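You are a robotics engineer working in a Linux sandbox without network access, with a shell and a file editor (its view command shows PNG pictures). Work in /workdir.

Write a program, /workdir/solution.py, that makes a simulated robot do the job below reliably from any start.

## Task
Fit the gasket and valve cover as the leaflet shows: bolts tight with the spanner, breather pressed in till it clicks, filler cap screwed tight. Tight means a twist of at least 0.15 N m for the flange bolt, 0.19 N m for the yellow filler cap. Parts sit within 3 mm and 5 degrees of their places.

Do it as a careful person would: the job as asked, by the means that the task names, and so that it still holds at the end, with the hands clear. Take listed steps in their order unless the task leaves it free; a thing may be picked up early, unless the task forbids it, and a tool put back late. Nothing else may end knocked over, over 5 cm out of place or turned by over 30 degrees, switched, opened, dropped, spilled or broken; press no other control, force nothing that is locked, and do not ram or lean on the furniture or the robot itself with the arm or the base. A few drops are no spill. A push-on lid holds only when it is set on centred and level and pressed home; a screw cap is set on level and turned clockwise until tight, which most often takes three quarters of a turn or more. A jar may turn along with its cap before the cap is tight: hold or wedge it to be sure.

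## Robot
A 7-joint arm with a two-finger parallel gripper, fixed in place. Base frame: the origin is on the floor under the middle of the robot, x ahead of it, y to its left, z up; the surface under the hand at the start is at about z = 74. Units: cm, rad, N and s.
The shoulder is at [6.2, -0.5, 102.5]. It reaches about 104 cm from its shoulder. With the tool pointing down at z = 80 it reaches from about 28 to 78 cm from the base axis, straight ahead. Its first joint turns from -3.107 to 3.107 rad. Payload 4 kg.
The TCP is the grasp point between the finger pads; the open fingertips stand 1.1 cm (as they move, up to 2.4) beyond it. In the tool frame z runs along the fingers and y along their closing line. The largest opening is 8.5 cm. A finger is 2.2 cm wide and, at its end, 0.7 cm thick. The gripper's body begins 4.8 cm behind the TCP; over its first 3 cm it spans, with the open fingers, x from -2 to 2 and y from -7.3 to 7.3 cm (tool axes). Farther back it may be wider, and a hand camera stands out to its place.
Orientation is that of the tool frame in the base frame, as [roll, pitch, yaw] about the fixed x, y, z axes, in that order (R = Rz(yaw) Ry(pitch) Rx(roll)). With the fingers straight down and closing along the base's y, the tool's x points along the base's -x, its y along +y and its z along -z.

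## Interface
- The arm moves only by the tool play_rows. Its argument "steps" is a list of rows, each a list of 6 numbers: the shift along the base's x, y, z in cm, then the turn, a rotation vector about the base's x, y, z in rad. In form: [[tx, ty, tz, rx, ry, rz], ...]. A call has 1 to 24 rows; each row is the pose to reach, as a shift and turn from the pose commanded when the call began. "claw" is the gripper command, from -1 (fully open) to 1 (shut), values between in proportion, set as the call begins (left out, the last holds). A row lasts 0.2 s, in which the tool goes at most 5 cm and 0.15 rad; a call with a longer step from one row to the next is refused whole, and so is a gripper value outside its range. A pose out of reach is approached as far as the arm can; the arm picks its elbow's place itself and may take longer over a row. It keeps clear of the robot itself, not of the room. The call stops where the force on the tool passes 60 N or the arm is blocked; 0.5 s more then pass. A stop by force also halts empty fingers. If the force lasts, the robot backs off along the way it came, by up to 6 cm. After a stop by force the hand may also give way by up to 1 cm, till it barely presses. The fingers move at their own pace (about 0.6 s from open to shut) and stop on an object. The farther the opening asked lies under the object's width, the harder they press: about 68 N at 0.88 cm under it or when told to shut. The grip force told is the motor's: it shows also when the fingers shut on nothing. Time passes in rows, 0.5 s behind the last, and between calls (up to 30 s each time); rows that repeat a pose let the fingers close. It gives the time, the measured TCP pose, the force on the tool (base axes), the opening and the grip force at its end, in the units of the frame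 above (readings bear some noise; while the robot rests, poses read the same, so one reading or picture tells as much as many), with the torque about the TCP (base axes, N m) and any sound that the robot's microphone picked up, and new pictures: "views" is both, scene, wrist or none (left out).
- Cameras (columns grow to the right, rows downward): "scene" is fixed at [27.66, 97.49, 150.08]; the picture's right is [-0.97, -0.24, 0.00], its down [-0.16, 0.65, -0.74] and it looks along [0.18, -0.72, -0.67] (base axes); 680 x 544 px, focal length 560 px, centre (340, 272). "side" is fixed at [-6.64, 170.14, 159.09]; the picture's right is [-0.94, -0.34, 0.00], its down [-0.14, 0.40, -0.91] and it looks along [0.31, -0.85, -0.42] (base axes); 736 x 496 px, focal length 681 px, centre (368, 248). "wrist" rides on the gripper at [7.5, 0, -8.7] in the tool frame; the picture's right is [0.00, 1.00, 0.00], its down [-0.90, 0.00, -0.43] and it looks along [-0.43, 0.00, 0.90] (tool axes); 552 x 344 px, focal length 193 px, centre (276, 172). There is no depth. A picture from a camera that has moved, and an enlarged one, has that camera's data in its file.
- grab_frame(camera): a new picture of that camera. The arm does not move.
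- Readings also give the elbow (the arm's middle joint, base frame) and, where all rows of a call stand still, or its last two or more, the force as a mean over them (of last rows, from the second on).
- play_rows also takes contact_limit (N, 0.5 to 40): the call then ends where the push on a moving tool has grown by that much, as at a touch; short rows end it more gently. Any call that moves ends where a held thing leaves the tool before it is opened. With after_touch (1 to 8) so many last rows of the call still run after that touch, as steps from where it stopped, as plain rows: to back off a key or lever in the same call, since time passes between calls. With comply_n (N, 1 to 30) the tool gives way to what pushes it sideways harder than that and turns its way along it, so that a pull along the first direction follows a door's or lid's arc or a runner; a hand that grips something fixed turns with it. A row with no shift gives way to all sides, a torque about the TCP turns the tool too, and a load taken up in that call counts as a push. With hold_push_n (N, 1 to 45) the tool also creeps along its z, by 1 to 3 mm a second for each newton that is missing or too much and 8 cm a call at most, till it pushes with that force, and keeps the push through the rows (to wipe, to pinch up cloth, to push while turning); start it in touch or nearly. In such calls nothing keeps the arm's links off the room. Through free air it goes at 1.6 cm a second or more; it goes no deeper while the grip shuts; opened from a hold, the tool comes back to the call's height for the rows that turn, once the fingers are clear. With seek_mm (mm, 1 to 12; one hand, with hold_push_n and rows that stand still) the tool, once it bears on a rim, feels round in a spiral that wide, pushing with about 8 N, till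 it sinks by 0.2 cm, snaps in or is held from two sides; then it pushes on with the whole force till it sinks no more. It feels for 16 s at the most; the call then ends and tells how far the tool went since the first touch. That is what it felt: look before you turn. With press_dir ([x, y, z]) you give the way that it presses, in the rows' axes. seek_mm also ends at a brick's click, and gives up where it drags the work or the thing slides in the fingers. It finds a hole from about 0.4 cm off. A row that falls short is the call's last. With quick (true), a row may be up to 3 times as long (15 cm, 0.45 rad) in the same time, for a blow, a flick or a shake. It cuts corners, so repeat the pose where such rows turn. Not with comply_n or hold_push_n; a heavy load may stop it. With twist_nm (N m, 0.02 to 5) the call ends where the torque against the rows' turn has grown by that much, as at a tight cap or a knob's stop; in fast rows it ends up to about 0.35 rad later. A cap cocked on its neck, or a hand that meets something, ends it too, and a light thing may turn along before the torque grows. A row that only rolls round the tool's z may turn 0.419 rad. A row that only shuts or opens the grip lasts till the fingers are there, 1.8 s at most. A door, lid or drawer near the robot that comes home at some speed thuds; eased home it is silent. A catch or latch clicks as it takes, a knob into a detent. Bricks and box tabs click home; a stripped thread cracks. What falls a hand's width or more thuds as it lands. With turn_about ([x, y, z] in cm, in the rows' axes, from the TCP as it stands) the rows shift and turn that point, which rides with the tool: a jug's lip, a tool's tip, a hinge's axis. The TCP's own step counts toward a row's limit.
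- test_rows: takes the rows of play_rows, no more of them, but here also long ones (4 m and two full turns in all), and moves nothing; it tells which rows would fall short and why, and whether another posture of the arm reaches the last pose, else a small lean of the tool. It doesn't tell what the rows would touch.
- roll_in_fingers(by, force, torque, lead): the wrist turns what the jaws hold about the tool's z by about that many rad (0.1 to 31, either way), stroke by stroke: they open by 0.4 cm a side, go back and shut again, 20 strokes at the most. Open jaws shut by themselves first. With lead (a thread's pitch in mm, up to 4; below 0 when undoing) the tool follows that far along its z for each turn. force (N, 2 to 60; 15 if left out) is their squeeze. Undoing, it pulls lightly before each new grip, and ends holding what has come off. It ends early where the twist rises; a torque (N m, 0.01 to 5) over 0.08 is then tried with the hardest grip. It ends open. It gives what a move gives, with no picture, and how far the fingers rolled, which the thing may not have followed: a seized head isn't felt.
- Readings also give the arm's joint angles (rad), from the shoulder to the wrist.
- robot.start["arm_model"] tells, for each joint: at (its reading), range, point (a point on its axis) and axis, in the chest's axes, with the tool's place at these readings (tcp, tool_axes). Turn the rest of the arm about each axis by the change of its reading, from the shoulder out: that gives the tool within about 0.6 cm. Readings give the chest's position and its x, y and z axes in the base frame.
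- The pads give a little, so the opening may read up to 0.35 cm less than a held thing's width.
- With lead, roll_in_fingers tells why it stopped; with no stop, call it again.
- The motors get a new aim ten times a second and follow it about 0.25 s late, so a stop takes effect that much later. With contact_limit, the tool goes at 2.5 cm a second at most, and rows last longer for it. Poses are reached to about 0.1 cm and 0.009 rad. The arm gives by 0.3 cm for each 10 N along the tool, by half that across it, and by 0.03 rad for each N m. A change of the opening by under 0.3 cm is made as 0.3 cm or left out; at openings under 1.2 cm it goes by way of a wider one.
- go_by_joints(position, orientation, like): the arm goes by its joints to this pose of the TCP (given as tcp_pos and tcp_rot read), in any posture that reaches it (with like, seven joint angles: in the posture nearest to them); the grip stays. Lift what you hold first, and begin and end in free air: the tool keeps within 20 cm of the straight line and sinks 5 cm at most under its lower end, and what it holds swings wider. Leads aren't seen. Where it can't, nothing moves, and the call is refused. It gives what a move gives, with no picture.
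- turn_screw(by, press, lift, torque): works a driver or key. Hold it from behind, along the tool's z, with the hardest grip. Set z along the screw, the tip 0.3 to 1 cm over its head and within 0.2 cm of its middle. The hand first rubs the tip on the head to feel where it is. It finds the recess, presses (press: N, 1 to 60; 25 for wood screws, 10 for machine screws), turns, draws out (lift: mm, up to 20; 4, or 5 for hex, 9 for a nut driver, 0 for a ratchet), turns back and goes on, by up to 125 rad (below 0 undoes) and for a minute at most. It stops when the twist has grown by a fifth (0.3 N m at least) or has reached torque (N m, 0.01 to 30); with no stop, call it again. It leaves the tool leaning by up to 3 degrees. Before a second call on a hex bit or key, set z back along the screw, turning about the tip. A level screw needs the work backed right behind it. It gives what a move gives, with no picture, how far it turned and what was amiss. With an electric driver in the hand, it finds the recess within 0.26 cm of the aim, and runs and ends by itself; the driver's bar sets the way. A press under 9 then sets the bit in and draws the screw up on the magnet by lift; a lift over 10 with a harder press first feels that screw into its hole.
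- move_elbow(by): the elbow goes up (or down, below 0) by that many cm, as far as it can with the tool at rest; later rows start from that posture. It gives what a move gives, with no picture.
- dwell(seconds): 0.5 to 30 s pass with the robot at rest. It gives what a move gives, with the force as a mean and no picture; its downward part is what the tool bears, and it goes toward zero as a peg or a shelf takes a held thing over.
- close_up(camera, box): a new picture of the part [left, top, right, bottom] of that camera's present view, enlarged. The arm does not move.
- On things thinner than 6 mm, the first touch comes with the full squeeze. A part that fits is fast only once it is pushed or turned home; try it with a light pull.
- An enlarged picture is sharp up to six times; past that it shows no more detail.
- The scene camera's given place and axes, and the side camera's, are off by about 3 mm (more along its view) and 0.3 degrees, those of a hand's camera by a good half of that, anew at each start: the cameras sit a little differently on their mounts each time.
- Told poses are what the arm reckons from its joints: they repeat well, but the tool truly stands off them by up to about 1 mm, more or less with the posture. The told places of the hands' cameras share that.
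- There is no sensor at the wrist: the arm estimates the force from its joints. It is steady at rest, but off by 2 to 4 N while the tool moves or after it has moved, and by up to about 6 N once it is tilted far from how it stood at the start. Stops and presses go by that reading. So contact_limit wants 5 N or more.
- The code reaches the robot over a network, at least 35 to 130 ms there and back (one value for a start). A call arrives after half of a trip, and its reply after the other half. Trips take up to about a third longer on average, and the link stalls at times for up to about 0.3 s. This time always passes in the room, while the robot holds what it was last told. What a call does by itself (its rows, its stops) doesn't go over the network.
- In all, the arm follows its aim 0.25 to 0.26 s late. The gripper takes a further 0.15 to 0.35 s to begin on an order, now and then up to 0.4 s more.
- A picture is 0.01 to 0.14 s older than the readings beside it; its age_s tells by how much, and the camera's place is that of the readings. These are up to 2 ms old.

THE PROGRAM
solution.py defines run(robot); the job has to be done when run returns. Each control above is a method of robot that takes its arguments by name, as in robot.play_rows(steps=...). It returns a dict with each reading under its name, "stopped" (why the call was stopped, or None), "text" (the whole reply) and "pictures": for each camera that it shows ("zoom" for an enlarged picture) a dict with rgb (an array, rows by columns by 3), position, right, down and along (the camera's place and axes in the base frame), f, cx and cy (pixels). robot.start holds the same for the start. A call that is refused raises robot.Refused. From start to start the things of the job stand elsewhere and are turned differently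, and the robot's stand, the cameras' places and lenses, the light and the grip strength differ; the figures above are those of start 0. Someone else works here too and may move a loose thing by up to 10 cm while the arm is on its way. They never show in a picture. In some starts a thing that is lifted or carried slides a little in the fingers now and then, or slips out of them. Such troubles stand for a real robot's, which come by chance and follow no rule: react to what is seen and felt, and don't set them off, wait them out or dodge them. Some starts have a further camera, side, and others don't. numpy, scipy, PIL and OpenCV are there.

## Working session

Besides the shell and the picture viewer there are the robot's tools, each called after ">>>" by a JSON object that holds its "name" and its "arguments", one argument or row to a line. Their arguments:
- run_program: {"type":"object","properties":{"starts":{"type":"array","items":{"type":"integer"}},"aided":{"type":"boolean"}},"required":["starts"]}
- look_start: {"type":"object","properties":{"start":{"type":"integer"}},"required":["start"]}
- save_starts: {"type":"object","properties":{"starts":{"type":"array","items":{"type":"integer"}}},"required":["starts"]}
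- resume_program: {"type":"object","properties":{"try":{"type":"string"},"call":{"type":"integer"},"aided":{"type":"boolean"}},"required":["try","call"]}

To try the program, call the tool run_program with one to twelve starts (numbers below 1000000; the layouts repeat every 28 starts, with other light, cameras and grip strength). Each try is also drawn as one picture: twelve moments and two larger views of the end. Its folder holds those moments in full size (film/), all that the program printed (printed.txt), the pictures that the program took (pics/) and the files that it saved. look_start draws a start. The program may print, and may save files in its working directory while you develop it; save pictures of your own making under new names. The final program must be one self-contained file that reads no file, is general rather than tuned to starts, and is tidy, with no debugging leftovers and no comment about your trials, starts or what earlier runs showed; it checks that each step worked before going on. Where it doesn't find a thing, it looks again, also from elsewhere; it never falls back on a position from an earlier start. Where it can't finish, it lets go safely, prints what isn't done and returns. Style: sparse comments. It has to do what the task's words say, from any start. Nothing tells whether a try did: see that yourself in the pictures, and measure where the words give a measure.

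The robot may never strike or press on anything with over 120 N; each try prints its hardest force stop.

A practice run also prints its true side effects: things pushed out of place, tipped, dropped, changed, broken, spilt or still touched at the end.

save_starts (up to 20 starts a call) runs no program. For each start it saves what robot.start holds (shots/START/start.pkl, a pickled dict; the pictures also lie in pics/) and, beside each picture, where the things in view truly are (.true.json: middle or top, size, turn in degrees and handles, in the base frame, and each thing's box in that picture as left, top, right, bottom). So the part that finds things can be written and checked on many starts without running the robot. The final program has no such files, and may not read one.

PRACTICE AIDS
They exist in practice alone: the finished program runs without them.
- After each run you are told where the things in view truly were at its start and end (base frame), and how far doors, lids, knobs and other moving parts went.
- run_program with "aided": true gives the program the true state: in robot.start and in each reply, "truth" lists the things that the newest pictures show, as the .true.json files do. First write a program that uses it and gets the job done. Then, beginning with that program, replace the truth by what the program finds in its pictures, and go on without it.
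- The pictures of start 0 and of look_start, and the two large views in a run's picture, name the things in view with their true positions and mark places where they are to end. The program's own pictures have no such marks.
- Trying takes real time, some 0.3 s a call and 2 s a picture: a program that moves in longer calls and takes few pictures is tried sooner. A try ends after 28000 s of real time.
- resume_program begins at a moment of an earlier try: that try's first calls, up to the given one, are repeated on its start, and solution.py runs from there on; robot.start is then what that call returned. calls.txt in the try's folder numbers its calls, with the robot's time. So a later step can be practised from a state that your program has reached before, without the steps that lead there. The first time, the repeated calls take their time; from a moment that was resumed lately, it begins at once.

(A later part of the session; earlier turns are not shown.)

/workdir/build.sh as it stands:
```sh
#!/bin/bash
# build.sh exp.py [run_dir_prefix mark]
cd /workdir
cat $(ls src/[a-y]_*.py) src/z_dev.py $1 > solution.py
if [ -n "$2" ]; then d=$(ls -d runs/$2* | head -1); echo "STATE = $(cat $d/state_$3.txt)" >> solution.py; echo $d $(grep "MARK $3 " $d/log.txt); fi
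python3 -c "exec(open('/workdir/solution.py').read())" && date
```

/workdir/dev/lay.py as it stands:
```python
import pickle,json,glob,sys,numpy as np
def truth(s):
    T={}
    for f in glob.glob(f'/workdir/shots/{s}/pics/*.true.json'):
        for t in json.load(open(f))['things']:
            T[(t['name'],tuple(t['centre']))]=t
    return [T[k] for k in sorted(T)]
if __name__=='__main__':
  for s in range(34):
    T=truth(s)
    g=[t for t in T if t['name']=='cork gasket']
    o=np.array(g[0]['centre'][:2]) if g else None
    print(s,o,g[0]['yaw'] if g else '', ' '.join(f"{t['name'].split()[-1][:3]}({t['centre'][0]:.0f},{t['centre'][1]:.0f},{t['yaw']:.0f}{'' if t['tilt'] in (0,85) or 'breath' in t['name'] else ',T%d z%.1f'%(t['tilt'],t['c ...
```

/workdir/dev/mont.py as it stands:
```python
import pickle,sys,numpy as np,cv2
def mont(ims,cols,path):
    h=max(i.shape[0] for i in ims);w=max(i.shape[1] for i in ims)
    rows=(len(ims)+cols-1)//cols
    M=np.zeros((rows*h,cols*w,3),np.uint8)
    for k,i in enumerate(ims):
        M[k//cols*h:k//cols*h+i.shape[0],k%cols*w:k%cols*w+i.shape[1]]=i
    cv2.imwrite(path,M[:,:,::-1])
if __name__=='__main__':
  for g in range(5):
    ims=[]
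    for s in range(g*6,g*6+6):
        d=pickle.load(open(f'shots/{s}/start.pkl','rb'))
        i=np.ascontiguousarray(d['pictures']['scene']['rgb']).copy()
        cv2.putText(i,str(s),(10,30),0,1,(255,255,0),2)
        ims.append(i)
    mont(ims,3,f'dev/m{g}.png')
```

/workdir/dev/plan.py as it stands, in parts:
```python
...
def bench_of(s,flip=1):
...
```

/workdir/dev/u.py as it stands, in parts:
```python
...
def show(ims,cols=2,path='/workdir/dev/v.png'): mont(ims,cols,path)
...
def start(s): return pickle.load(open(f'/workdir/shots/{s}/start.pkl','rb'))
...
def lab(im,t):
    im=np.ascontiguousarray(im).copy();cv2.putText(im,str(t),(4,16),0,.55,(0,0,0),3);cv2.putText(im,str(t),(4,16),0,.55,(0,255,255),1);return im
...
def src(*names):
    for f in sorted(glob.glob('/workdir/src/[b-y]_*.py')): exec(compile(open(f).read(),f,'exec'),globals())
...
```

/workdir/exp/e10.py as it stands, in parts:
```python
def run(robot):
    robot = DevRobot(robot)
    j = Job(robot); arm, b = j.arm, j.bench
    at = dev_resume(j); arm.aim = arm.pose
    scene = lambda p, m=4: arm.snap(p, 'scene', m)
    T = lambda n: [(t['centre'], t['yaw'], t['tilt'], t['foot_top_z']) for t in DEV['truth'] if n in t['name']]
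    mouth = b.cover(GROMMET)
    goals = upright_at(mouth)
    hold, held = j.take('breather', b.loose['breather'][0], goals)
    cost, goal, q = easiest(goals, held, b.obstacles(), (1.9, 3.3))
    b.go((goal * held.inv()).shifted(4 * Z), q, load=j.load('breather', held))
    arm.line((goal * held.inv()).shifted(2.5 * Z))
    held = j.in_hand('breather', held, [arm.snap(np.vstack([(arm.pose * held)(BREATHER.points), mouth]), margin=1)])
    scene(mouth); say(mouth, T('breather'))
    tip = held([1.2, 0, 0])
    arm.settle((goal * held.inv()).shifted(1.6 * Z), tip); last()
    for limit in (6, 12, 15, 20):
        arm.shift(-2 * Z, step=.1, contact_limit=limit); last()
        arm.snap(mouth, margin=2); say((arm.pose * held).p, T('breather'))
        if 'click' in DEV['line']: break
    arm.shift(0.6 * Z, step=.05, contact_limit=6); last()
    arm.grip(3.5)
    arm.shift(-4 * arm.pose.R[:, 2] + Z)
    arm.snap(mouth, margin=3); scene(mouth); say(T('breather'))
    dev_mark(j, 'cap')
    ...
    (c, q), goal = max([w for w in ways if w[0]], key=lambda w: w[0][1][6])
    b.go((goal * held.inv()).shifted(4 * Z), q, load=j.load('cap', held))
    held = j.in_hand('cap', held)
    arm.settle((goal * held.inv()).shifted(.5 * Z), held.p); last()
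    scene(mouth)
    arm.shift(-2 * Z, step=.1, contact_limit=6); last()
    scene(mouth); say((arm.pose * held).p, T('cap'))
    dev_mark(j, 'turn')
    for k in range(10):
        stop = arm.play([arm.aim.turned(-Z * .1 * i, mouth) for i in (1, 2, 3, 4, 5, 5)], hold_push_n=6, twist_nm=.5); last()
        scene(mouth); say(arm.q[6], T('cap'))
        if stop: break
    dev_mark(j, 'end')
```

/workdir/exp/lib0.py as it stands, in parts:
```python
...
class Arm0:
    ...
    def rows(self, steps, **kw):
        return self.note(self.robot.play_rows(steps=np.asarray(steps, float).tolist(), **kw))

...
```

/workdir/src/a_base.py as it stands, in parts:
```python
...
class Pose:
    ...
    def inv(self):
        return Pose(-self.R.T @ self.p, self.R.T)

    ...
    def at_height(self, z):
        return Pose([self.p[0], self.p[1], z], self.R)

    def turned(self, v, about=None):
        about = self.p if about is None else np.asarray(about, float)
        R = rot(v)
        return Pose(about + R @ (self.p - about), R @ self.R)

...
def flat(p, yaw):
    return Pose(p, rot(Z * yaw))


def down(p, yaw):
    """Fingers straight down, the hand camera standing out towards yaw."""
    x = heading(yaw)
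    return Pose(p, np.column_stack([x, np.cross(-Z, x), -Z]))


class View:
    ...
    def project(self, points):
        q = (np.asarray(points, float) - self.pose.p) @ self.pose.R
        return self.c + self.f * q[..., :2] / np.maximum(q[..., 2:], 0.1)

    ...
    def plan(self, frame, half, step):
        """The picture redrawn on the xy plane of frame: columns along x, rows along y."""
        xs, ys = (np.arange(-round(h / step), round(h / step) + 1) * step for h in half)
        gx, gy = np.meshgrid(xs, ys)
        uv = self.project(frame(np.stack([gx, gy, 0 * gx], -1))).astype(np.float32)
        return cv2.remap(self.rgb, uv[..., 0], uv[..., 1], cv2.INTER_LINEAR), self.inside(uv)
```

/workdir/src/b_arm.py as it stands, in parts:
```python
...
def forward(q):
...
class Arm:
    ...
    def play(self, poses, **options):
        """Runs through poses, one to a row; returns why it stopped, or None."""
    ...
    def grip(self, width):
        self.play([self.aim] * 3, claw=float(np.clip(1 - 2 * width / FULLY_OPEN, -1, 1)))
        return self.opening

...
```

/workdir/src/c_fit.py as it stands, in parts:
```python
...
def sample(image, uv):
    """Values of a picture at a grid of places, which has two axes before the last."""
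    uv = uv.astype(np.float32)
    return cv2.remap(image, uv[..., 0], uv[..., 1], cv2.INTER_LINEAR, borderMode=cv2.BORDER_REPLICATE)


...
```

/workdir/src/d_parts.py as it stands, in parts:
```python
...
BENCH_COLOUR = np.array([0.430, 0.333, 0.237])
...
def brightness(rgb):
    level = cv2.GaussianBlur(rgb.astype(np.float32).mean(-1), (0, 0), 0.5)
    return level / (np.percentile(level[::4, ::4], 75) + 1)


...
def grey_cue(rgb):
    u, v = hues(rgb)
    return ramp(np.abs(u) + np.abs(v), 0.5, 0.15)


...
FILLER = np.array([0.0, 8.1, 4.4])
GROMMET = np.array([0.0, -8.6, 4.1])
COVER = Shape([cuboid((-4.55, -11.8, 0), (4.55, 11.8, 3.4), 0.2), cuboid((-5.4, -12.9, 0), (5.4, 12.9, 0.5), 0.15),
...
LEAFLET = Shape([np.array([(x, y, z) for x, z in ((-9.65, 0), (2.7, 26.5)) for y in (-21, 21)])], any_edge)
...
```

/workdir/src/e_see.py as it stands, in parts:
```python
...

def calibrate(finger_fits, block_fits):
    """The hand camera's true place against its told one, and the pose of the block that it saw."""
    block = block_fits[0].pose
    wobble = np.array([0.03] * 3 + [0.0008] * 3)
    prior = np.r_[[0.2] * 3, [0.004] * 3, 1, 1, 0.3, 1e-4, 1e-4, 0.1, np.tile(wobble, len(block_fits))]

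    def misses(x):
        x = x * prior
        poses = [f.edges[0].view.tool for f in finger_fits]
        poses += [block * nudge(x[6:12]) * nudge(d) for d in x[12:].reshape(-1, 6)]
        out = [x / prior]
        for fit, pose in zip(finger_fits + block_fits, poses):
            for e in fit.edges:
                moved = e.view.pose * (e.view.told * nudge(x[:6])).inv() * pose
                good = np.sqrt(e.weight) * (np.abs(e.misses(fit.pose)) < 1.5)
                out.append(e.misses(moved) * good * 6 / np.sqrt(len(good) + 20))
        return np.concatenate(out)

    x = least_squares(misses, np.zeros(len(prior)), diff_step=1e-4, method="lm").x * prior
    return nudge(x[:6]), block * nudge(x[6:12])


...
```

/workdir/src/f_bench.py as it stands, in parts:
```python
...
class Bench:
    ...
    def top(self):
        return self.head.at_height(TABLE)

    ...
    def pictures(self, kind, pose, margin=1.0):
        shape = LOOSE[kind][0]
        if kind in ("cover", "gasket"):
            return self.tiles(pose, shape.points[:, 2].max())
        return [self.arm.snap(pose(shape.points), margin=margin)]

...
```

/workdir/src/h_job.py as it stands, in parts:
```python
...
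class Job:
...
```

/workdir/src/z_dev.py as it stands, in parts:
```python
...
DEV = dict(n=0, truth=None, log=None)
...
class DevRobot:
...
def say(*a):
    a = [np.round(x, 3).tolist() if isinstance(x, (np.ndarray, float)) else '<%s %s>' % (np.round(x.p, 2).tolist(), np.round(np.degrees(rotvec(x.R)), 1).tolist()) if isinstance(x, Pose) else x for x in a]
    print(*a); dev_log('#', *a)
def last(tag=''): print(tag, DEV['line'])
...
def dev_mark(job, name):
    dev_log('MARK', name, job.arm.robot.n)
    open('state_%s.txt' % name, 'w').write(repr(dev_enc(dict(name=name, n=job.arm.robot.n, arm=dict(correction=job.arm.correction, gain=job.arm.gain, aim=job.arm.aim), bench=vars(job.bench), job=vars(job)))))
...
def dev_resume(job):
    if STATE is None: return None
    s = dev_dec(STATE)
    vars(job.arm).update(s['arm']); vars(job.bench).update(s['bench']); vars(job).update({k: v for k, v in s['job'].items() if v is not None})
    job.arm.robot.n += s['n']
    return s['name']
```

View /workdir/dev/v.png

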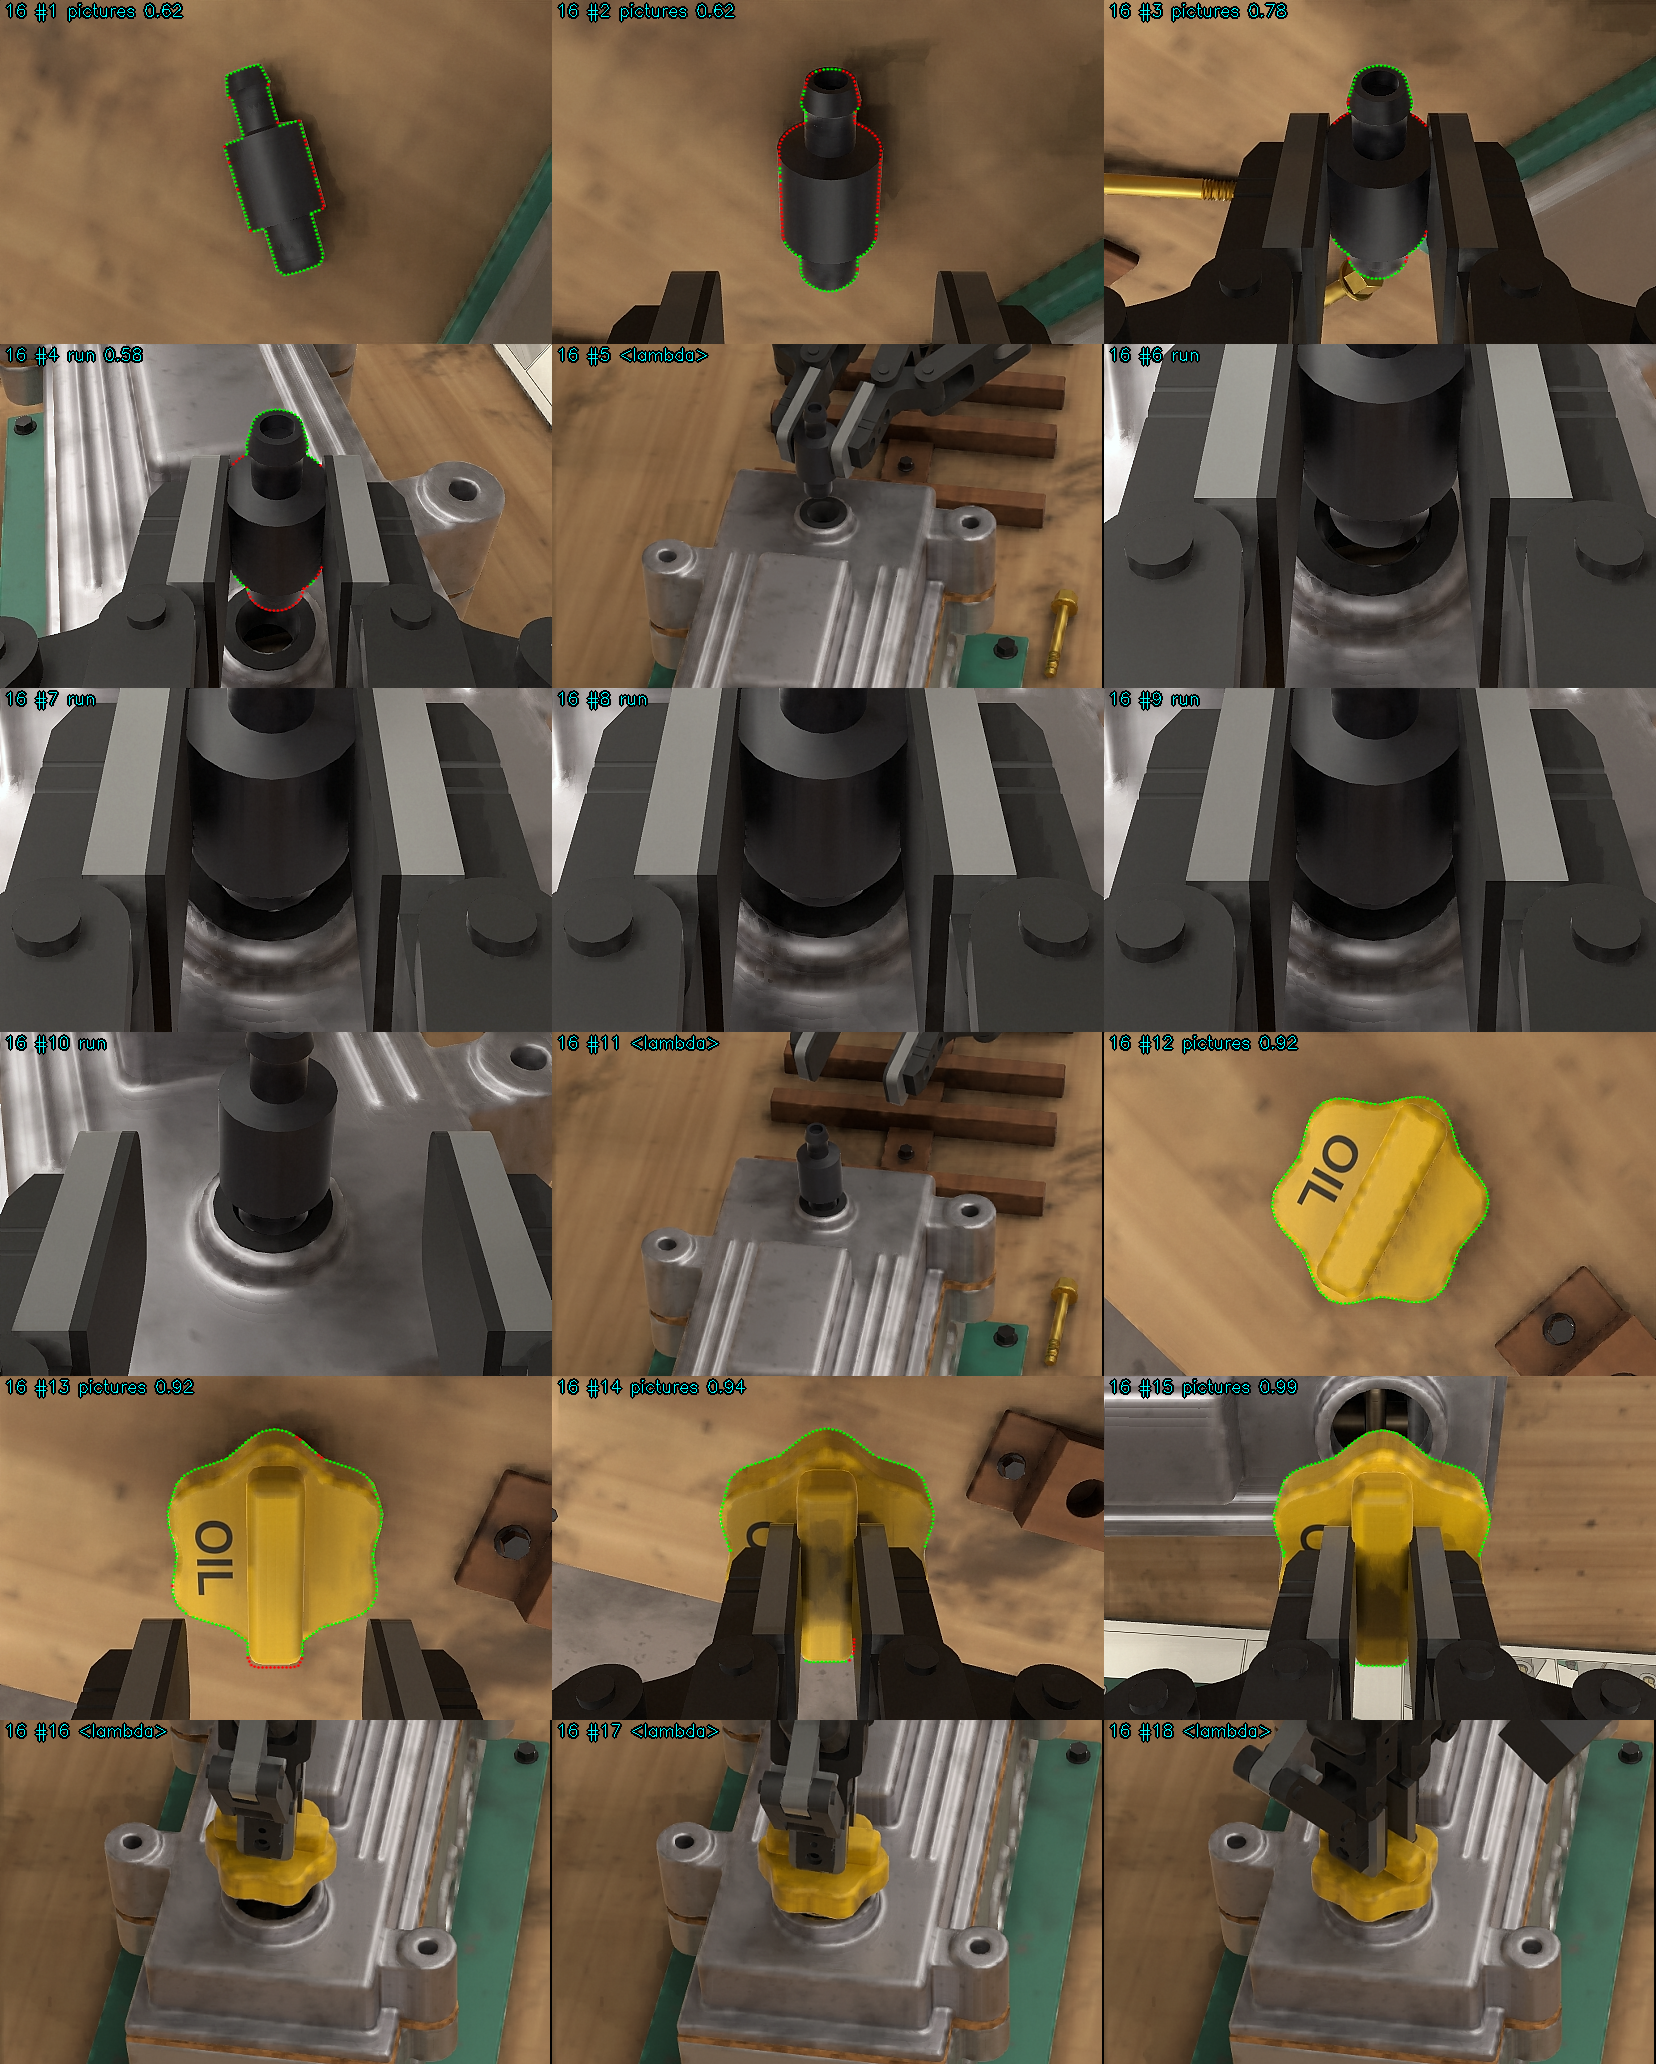

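```bash
cd /workdir && python3 - <<'E'
s=open('exp/e10.py').read()
s=s.replace("    mouth = b.cover(GROMMET)\n","    j.in_hand = lambda kind, held, views=None: (views or b.pictures(kind, arm.pose * held)) and held\n    mouth = b.cover(GROMMET)\n")
s=s.replace("(6, 12, 15, 20)","(6, 26, 33, 40)")
s=s[:s.index("    for k in range(10):")]+'''    base = arm.aim
    for k in range(10):
        arm.aim = base.turned(-Z * .5 * k, mouth).at_height(arm.pose.p[2])
        stop = arm.play([arm.aim.turned(-Z * .1 * i, mouth) for i in (1, 2, 3, 4, 5, 5)], hold_push_n=6, twist_nm=.5); last()
        say(arm.q[6], T('cap'))
        if stop: break
    scene(mouth); print(arm.reply['text'][-700:])
    dev_mark(j, 'end')
    print(robot.test_rows(steps=[[x - arm.aim.p[0], -arm.aim.p[1], 91 - arm.aim.p[2], 0, 0, 0] for x in np.arange(75, 78, .25)])['text'])
'''
open('exp/e10.py','w').write(s)
E
./build.sh exp/e10.py 011 bolt
```

```text
runs/011_start16 MARK bolt 73
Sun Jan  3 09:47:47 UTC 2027
```

>>> {"name": "resume_program", "arguments": {
  "try": "011_start16",
  "call": 73,
  "aided": true
}}

```text
start 16: the program ran to its end; ended at 254 s after 64 calls; force stops 0; side effects: vc oil cap is still touched; picture: runs/018_start16/film.png
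truly, at the start (base frame, cm): cork gasket middle [56.0, -25.5, 75.5], turned -90.0 degrees; small valve cover middle [60.2, 42.3, 76.7], turned -88.0 degrees; flange bolt middle [44.9, 24.8, 74.5], turned -122.0 degrees; flange bolt middle [37.4, 20.5, 74.5], turned 66.0 degrees; flange bolt middle [43.9, 17.7, 74.5], turned 121.0 degrees; flange bolt middle [46.8, -9.4, 74.5], turned -175.0 degrees; breather valve middle [53.2, 24.4, 74.9], turned -135.0 degrees; yellow filler cap middle [38.2, 34.0, 75.7], turned -163.0 degrees; combination spanner middle [39.5, -22.0, 75.8], turned -90.0 degrees
truly, at the end (base frame, cm): cork gasket middle [57.0, 5.0, 82.0], turned -90.0 degrees; small valve cover middle [57.0, 4.9, 84.8], turned -90.0 degrees; flange bolt middle [44.9, 24.8, 74.5], turned -122.0 degrees; flange bolt middle [37.4, 20.5, 74.5], turned 66.0 degrees; flange bolt middle [43.9, 17.7, 74.5], turned 121.0 degrees; flange bolt middle [46.8, -9.4, 74.5], turned -175.0 degrees; breather valve middle [57.0, -3.6, 87.3], turned -104.0 degrees; yellow filler cap middle [57.1, 13.1, 87.6], turned 74.0 degrees; leaflet middle [86.9, 14.1, 87.3], turned -95.0 degrees; combination spanner middle [39.5, -22.0, 75.8], turned -90.0 degrees
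_n': 6, 'twist_nm': 0.5} [57.15, 13.05, 91.04] [3.14, -0.002, 2.145] F [-0.7, 2.6, 4.1] T [-0.07, 0.15, 0.2] o 1.22 67.3  
1.834 [([57.0, 13.1, 87.9], -57.0, 0, [86.2, 89.6])]
 128 241.3 play {'hold_push_n': 6, 'twist_nm': 0.5} [57.12, 13.03, 91.0] [3.14, -0.003, 1.644] F [-1.2, 3.0, 5.6] T [-0.11, 0.16, -0.13] o 1.22 66.7  
1.395 [([57.0, 13.1, 87.8], -86.0, 0, [86.1, 89.5])]
 129 243.5 play {'hold_push_n': 6, 'twist_nm': 0.5} [57.11, 13.02, 90.97] [3.141, -0.007, 1.145] F [-1.0, 6.0, 5.5] T [-0.54, 0.15, 0.28] o 1.22 66.2  
0.96 [([57.0, 13.1, 87.8], -114.0, 0, [86.1, 89.5])]
 130 245.3 play {'hold_push_n': 6, 'twist_nm': 0.5} [57.11, 13.04, 90.94] [-3.14, -0.006, 0.646] F [0.4, 3.4, 6.4] T [0.05, 0.27, 0.07] o 1.22 66.7  
0.522 [([57.1, 13.1, 87.8], -143.0, 0, [86.1, 89.5])]
 131 247.1 play {'hold_push_n': 6, 'twist_nm': 0.5} [57.1, 13.04, 90.91] [-3.138, -0.005, 0.143] F [0.1, 3.0, 3.8] T [0.27, -0.01, 0.17] o 1.22 66.1  
0.082 [([57.1, 13.1, 87.7], -172.0, 0, [86.0, 89.4])]
 132 248.9 play {'hold_push_n': 6, 'twist_nm': 0.5} [57.1, 13.06, 90.86] [-3.135, -0.004, -0.355] F [0.3, 5.0, 6.3] T [-0.04, 0.07, -0.01] o 1.22 67.2  
-0.353 [([57.1, 13.1, 87.7], 160.0, 0, [86.0, 89.4])]
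 133 250.7 play {'hold_push_n': 6, 'twist_nm': 0.5} [57.1, 13.07, 90.83] [-3.133, -0.002, -0.853] F [-0.4, 3.8, 6.5] T [0.08, -0.06, 0.07] o 1.22 66.7  
-0.791 [([57.1, 13.1, 87.7], 131.0, 0, [86.0, 89.4])]
 134 252.5 play {'hold_push_n': 6, 'twist_nm': 0.5} [57.1, 13.07, 90.82] [-3.135, 0.0, -1.356] F [0.0, 2.0, 3.6] T [0.0, -0.13, 0.11] o 1.22 66.5  
-1.232 [([57.0, 13.1, 87.6], 102.0, 0, [85.9, 89.3])]
 135 254.3 play {'hold_push_n': 6, 'twist_nm': 0.5} [57.11, 13.06, 90.78] [-3.139, 0.004, -1.857] F [-1.3, 2.6, 5.8] T [0.13, -0.17, 0.1] o 1.22 66.9  
-1.669 [([57.1, 13.1, 87.6], 74.0, 0, [85.9, 89.3])]
clock: 254.3
tcp_pos: [57.11, 13.06, 90.78]
tcp_rot: [-3.139, 0.004, -1.857]
ft_force: [-1.3, 2.6, 5.8]
torque: [0.13, -0.17, 0.1]
opening: 1.22
finger_force: 66.9
joint angles: [0.702, 0.733, 0.817, 1.447, -0.553, 1.197, -1.669]
elbow: [28.18, 17.78, 133.39]
joints allow a turn about the tool's z of: [1.745, -5.934]
chest position: [-0.03, 0.01, 102.47]
chest axes: [[1.0, 0.0, 0.0001], [0.0, 1.0, -0.0001], [-0.0001, 0.0001, 1.0]]
stops so far: 1
would fall short: row 12 (row 12: joint 4 at its end (1 is at the shoulder); short by 0.4 cm and 0.0 rad; no clear posture reaches the last pose from here; it does with the tool turned by [-0.07, -0.244, 0.0] rad about the base axes)
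```

```bash
cd /workdir && head -22 runs/018_start16/printed.txt | cut -c1-330
```

```text
take breather <[52.48, 23.6, 74.98] [0.1, 0.1, -135.3]> 0.869 0.04 3.2
again <[0.0, 0.0, 0.08] [-0.0, -0.0, -0.0]> 0.618
None
 85 160.0 play {'claw': 1.0} [53.67, 24.8, 76.77] [3.14, 0.245, 0.777] F [3.3, 1.4, 0.6] T [-0.37, 0.27, -0.14] o 1.86 66.8  ['mean force: [3.22, 1.36, 0.31]']
[57.102, -3.738, 86.2] [([57.1, -3.6, 89.8], -105.0, 0, [87.5, 92.1])]
 94 175.6 play {} [56.68, -5.4, 89.53] [3.138, -1.323, 1.316] F [0.3, 1.6, -4.1] T [0.54, 0.26, 0.23] o 1.86 66.5  
 95 177.9 play {'contact_limit': 6} [56.61, -5.3, 88.93] [3.14, -1.323, 1.314] F [-0.9, 0.1, -1.9] T [0.22, 0.43, 0.07] o 1.86 66.6 stopped in row 8: the force on the tool changed by as much as was asked 
[57.054, -3.623, 87.22] [([57.0, -3.5, 88.3], -105.0, 0, [86.0, 90.6])]
 97 182.7 play {'contact_limit': 26} [56.6, -5.35, 87.81] [3.129, -1.337, 1.33] F [-4.8, 1.9, 14.6] T [0.27, 0.42, 0.21] o 1.86 66.7  ['heard: snap']
[57.045, -3.648, 86.125] [([57.0, -3.6, 87.2], -104.0, 0, [84.9, 89.6])]
 99 187.6 play {'contact_limit': 33} [56.61, -5.33, 87.68] [3.082, -1.367, 1.382] F [-4.7, -0.4, 43.6] T [0.55, 0.52, 0.23] o 1.86 66.9  
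[57.072, -3.581, 86.049] [([57.0, -3.6, 87.2], -104.0, 0, [84.9, 89.5])]
 101 193.0 play {'contact_limit': 40} [56.61, -5.41, 87.58] [3.058, -1.417, 1.415] F [-0.6, 2.0, -0.9] T [0.17, 0.37, 0.4] o 1.86 66.7 stopped in row 21: the arm was blocked (hand on something outside) 
[57.075, -3.579, 86.042] [([57.0, -3.6, 87.2], -104.0, 1, [84.9, 89.6])]
 103 196.3 play {'contact_limit': 6} [56.63, -5.34, 88.02] [3.03, -1.412, 1.444] F [1.7, 2.7, -6.3] T [-0.08, 0.35, 0.23] o 1.86 66.8  
[([57.0, -3.6, 87.3], -104.0, 2, [84.9, 89.6])]
take cap <[38.29, 34.03, 74.14] [0.0, 0.0, -162.6]> 1.0 0 3.0
again <[-0.0, -0.01, 0.01] [-0.1, -0.0, 0.0]> 0.946
None
 116 218.5 play {'claw': 1.0} [38.29, 34.02, 78.86] [-3.141, 0.002, 0.302] F [1.6, 1.5, 1.8] T [-0.39, 0.25, -0.08] o 1.22 66.8  ['mean force: [1.59, 1.48, 1.66]']
 122 232.5 play {} [57.13, 12.93, 91.66] [3.14, -0.002, 3.14] F [1.4, 0.3, -0.8] T [-0.01, 0.3, 0.13] o 1.22 66.9  
 124 235.4 play {'contact_limit': 6} [57.16, 13.07, 91.09] [-3.14, 0.0, 3.14] F [3.1, -0.4, -0.1] T [0.03, 0.34, -0.23] o 1.22 66.6 stopped in row 11: the force on the tool changed by as much as was asked 
```

```bash
cd /workdir && cat > exp/e11.py <<'E'

def run(robot):
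    robot = DevRobot(robot)
    j = Job(robot); arm, b = j.arm, j.bench
    at = dev_resume(j); arm.aim = arm.pose
    T = lambda n: [(t['centre'], t['yaw'], t['tilt']) for t in DEV['truth'] if n in t['name']]
    base = down(arm.pose.p, arm.pose.yaw)
    for stroke in range(3):
        arm.grip(5.6)
        arm.play([base.turned(Z * np.pi * i / 9) for i in list(range(1, 10)) + [9]])
        base = base.turned(Z * np.pi)
        arm.grip(0); last()
        for k in range(6):
            stop = arm.play([base.turned(-Z * np.pi / 36 * i) for i in (1, 2, 3, 4, 5, 6, 6)], hold_push_n=5, twist_nm=.5); say(arm.pose.p[2], arm.torque, stop and stop[:70], T('cap'))
            base = arm.aim = base.turned(-Z * np.pi / 6).at_height(arm.pose.p[2])
            if stop: break
        if stop: break
    print(arm.reply['text'][-500:])
    arm.aim = arm.pose
    for k in range(8):
        arm.play([arm.aim.turned(-Z * .02)] * 4); say(arm.pose.yaw, arm.torque, arm.reply.get('heard'), T('cap'), T('cover'))
        if arm.torque[2] > 1.3: break
E
./build.sh exp/e11.py 018 end
```

```text
runs/018_start16 MARK end 136
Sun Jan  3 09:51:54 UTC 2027
```

>>> {"name": "resume_program", "arguments": {
  "try": "018_start16",
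  "call": 136,
  "aided": true
}}

```text
start 16: the program ran to its end; ended at 293 s after 22 calls; force stops 0; side effects: vc oil cap is still touched; picture: runs/019_start16/film.png
truly, at the start (base frame, cm): cork gasket middle [56.0, -25.5, 75.5], turned -90.0 degrees; small valve cover middle [60.2, 42.3, 76.7], turned -88.0 degrees; flange bolt middle [44.9, 24.8, 74.5], turned -122.0 degrees; flange bolt middle [37.4, 20.5, 74.5], turned 66.0 degrees; flange bolt middle [43.9, 17.7, 74.5], turned 121.0 degrees; flange bolt middle [46.8, -9.4, 74.5], turned -175.0 degrees; breather valve middle [53.2, 24.4, 74.9], turned -135.0 degrees; yellow filler cap middle [38.2, 34.0, 75.7], turned -163.0 degrees; combination spanner middle [39.5, -22.0, 75.8], turned -90.0 degrees
truly, at the end (base frame, cm): cork gasket middle [56.9, 5.1, 82.0], turned -90.0 degrees; small valve cover middle [57.0, 5.0, 84.8], turned -90.0 degrees; flange bolt middle [44.9, 24.8, 74.5], turned -122.0 degrees; flange bolt middle [37.4, 20.5, 74.5], turned 66.0 degrees; flange bolt middle [43.9, 17.7, 74.5], turned 121.0 degrees; flange bolt middle [46.8, -9.4, 74.5], turned -175.0 degrees; breather valve middle [56.9, -3.6, 87.3], turned -105.0 degrees; yellow filler cap middle [57.1, 13.2, 87.3], turned 179.0 degrees; leaflet middle [86.9, 14.1, 87.3], turned -95.0 degrees; combination spanner middle [39.5, -22.0, 75.8], turned -90.0 degrees
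 143 262.8 play {'claw': 1.0} [57.03, 12.9, 90.67] [3.138, -0.005, 1.286] F [-1.2, -0.1, 4.8] T [-0.28, -0.02, 0.03] o 1.22 67.2  ['mean force: [-1.08, -0.13, 3.8]']
90.65 [-0.25, 0.12, 0.0] None [([57.0, 13.1, 87.6], 44.0, 0)]
90.6 [-0.19, 0.0, 0.09] None [([57.0, 13.1, 87.5], 14.0, 0)]
90.59 [-0.03, 0.11, 0.14] None [([57.0, 13.1, 87.5], -16.0, 0)]
90.55 [-0.09, -0.1, -0.1] None [([57.0, 13.1, 87.5], -46.0, 0)]
90.52 [-0.39, -0.04, -0.05] None [([57.0, 13.1, 87.4], -76.0, 0)]
90.5 [-0.13, -0.13, -0.01] None [([57.0, 13.1, 87.4], -106.0, 0)]
 152 283.7 play {'claw': 1.0} [56.96, 12.95, 90.49] [3.135, -0.004, 1.286] F [-1.7, 0.4, 4.2] T [-0.28, -0.07, -0.1] o 1.22 66.6  ['mean force: [-1.06, -0.08, 3.14]']
90.43 [-0.14, 0.29, 0.13] None [([57.0, 13.2, 87.4], -136.0, 0)]
90.42 [0.16, 0.11, 0.3] None [([57.0, 13.2, 87.3], -166.0, 0)]
90.4 [-0.16, 0.16, 0.36] stopped in row 5: the torque grew by the amount asked; the commanded p [([57.1, 13.1, 87.3], 180.0, 0)]
.09, 90.4]
tcp_rot: [-3.142, -0.005, -0.014]
ft_force: [0.6, 0.9, 1.0]
torque: [-0.16, 0.16, 0.36]
opening: 1.22
finger_force: 66.9
joint angles: [-0.279, 0.885, -1.063, 1.415, 0.785, 1.29, -0.85]
elbow: [36.71, -9.71, 129.51]
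joints allow a turn about the tool's z of: [3.491, -4.189]
chest position: [-0.0, -0.0, 102.48]
chest axes: [[1.0, 0.0, 0.0], [0.0, 1.0, 0.0], [0.0, 0.0, 1.0]]
stops so far: 1
stopped in row 5: the torque grew by the amount asked; the commanded pose is now the measured one
-0.019 [-0.05, 0.35, 0.86] None [([57.1, 13.1, 87.3], 179.0, 0)] [([57.0, 4.9, 84.8], -90.0, 0)]
-0.026 [-0.06, 0.36, 1.25] None [([57.1, 13.2, 87.3], 179.0, 0)] [([57.0, 5.0, 84.8], -90.0, 0)]
-0.035 [-0.09, 0.45, 1.56] None [([57.1, 13.2, 87.3], 179.0, 0)] [([57.0, 5.0, 84.8], -90.0, 0)]
```

```bash
cd /workdir && cat > /tmp/a.py <<'E'
exec(open('/workdir/dev/u.py').read());src()
import re
seen=set();rows=[]
for f in sorted(glob.glob('runs/01[1-9]*/log.txt')+glob.glob('runs/008*/log.txt')):
    prev=None
    for l in open(f):
        m=re.match(r'(\d+) ([\d.]+) (\w+) .* q (\[.*\])',l)
        if not m: continue
        t=float(m[2]);q=np.array(eval(m[4]))
        if m[3]=='go_b' and prev:
            q0=prev[1];P=np.array([forward(q0+s*(q-q0))[2].p for s in np.linspace(0,1,21)]);L=np.linspace(P[0],P[-1],200)
            dev=np.linalg.norm(P[:,None]-L,axis=2).min(1).max()
            rows.append((np.abs(q-q0).max(),np.linalg.norm(np.diff(P,axis=0),axis=1).sum(),t-prev[0],dev,min(P[0,2],P[-1,2])-P[:,2].min(),q[2],f[5:8],m[1]))
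        prev=(t,q)
rows.sort()
for r in rows[::3]+sorted(rows,key=lambda r:-r[3])[:8]: print('dq %.2f len %.0f t %.1f dev %.1f sink %.1f sw %.2f %s %s'%r)
E
python3 /tmp/a.py
```

```text
dq 0.35 len 20 t 1.8 dev 1.3 sink 0.0 sw -0.03 012 143
dq 0.40 len 23 t 8.2 dev 1.3 sink 0.0 sw -0.01 008 20
dq 0.51 len 21 t 8.7 dev 1.4 sink 0.0 sw 0.01 008 20
dq 0.62 len 35 t 2.7 dev 3.5 sink 0.0 sw -0.02 011 47
dq 0.65 len 31 t 2.6 dev 2.5 sink 0.0 sw 0.01 008 35
dq 0.72 len 41 t 2.7 dev 4.5 sink 0.0 sw -0.01 011 60
dq 0.82 len 31 t 3.3 dev 2.9 sink 0.0 sw 0.10 008 14
dq 0.83 len 31 t 3.3 dev 2.9 sink 0.0 sw 0.09 011 14
dq 0.97 len 42 t 3.3 dev 5.2 sink 0.0 sw -0.03 014 168
dq 1.13 len 17 t 4.1 dev 6.9 sink 1.6 sw -0.01 011 131
dq 1.17 len 36 t 10.4 dev 4.2 sink 0.0 sw -0.11 008 16
dq 1.25 len 71 t 11.2 dev 12.7 sink 0.0 sw -0.02 008 22
dq 1.29 len 70 t 10.8 dev 11.3 sink 0.0 sw 0.00 008 22
dq 1.49 len 8 t 5.2 dev 0.3 sink 0.0 sw 0.04 008 9
dq 1.60 len 8 t 5.4 dev 0.3 sink 0.0 sw 0.04 008 9
dq 1.66 len 8 t 5.6 dev 0.2 sink 0.0 sw 0.02 011 44
dq 1.75 len 11 t 5.8 dev 0.3 sink 0.0 sw 0.04 008 26
dq 1.80 len 15 t 6.2 dev 0.9 sink 0.0 sw -0.01 008 11
dq 1.86 len 17 t 6.6 dev 1.1 sink 0.0 sw -0.03 008 5
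dq 1.90 len 7 t 6.4 dev 0.2 sink 0.0 sw 0.04 008 7
dq 2.03 len 8 t 6.9 dev 0.2 sink 0.1 sw 0.07 008 7
dq 2.15 len 7 t 7.0 dev 0.2 sink 0.0 sw -0.03 011 111
dq 2.21 len 32 t 8.4 dev 5.5 sink 4.4 sw -0.04 017 89
dq 2.45 len 46 t 7.8 dev 5.1 sink 4.0 sw 0.01 017 109
dq 3.17 len 26 t 10.1 dev 2.3 sink 0.0 sw -0.65 011 107
dq 2.19 len 57 t 14.1 dev 25.8 sink 6.3 sw -0.01 011 100
dq 1.25 len 71 t 11.2 dev 12.7 sink 0.0 sw -0.02 008 22
dq 1.29 len 70 t 10.8 dev 11.3 sink 0.0 sw 0.00 008 22
dq 1.12 len 67 t 10.9 dev 10.7 sink 0.0 sw 0.02 011 22
dq 1.24 len 66 t 11.3 dev 10.4 sink 0.0 sw -0.01 008 22
dq 1.13 len 17 t 4.1 dev 6.9 sink 1.6 sw -0.01 011 131
dq 2.21 len 32 t 8.4 dev 5.5 sink 4.4 sw -0.04 017 89
dq 2.21 len 33 t 8.5 dev 5.5 sink 4.5 sw -0.04 018 89
```

```bash
cd /workdir && python3 - <<'E'
s=open('src/e_see.py').read()
s=s.replace('''def calibrate(''','''def find_leaflet(view, top):
    """The leaflet's stand behind the head, or None."""
    white = (grey_cue(view.rgb) * brightness(view.rgb)).astype(np.float32)
    along = np.linspace(-0.9, 0.9, 12)
    border = np.array([(a, s) for a in along for s in (-1, 1)] + [(s, a) for a in along for s in (-1, 1)])
    outward = np.trunc(border) * [0.035, 0.05]
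    places = np.stack(np.meshgrid(np.arange(10, 34, 0.7), np.arange(-22, 22, 0.7), [0]), -1).reshape(-1, 1, 3)
    best, found = 0.2, None
    for yaw in np.arange(-0.4, 0.41, 0.03):
        inner, outer = (sample(white, view.project(top(places + flat(np.zeros(3), yaw)(
            np.outer(b[:, 0], LEAFLET * Y) + np.outer(b[:, 1] + 1, LEAFLET * (X + Z) / 2)))))
            for b in (border - outward, border + outward))
        score = np.clip(inner - outer, -0.6, 0.6).mean(1)
        if score.max() > best:
            best, found = score.max(), top * flat(places[score.argmax(), 0], yaw)
    say('leaflet', best)  # DEV
    return found


def calibrate(''')
open('src/e_see.py','w').write(s)
s=open('src/d_parts.py').read()
import re
s=re.sub(r'LEAFLET = .*\n',"# The leaflet's upper corner, from the middle of its foot.\nLEAFLET = np.array([12.35, 21.0, 26.5])\n",s)
s=s.replace("GROMMET = np.array([0.0, -8.6, 4.1])","GROMMET = np.array([0.0, -8.6, 4.0])")
open('src/d_parts.py','w').write(s)
E
cat > /tmp/a.py <<'E'
exec(open('/workdir/dev/plan.py').read().split("if __name__")[0])
ims=[];out=[]
def say(*a): out.append('%.2f'%a[1])
for s in range(40):
    try: st=start(s)
    except Exception: continue
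    b=bench_of(s%28);v=View(st['pictures']['scene'])
    rgb,seen=v.plan(b.top*Pose([-8,0,0]),(17,60),.5);c=np.median(rgb[seen],0);v.rgb=np.clip(v.rgb*BENCH_COLOUR*c.sum()/c,0,255).astype(np.uint8)
    L=find_leaflet(v,b.top);im=v.rgb.copy()
    if L:
        r=b.top.inv()*L;out.append('%d(%.1f,%.1f,%.0f) |'%(s,*r.p[:2],np.degrees(r.yaw)))
        cv2.polylines(im,[np.round(v.project(L(LEAFLET*[[0,-1,0],[0,1,0],[1,1,1],[1,-1,1]]))).astype(np.int32)],True,(255,0,0),1)
    c=np.clip(v.project(b.top([22,0,12])).astype(int),[150,130],v.size-[150,130]);ims.append(lab(im[c[1]-130:c[1]+130,c[0]-150:c[0]+150],s))
print(*out);show(ims[:24],6)
E
python3 /tmp/a.py
```

```text
0.41 0(19.1,-4.5,-13) | 0.43 1(17.0,-6.6,5) | 0.43 2(22.6,3.9,1) | 0.40 3(21.2,-10.8,5) | 0.35 4(12.8,-10.1,6) | 0.39 5(13.5,-4.5,-11) | 0.44 6(19.1,4.6,6) | 0.50 7(19.8,-1.0,3) | 0.35 8(19.8,-10.1,15) | 0.51 9(24.0,-7.3,-2) | 0.46 10(22.6,-8.0,3) | 0.41 11(18.4,3.2,8) | 0.42 12(17.7,-3.1,17) | 0.45 13(17.7,-10.8,17) | 0.30 14(21.9,-8.7,17) | 0.45 15(20.5,-7.3,-11) | 0.38 16(20.5,10.2,-6) | 0.44 17(19.1,-10.8,1) | 0.47 18(21.9,-8.7,5) | 0.46 19(17.7,-8.7,6) | 0.42 20(12.8,-10.8,-9) | 0.47 21(21.2,8.8,-16) | 0.54 22(17.7,-10.1,-2) | 0.46 23(21.9,3.2,-1) | 0.38 24(19.1,-1.0,5) | 0.43 25(19.8,-3.8,-7) | 0.41 26(21.2,8.8,-9) | 0.46 27(15.6,-5.2,3) | 0.34 28(19.1,-5.9,-14) | 0.43 29(17.0,-7.3,5) | 0.43 30(21.9,4.6,1) | 0.36 31(21.2,-10.1,6) | 0.39 32(13.5,-10.8,6) | 0.38 33(14.9,-5.2,-13) | 0.53 34(21.2,3.2,6) | 0.41 35(21.2,-1.0,1) | 0.40 36(20.5,-11.5,15) | 0.42 37(21.9,-6.6,-4) | 0.39 38(22.6,-6.6,3) | 0.32 39(21.2,3.2,8) |
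```

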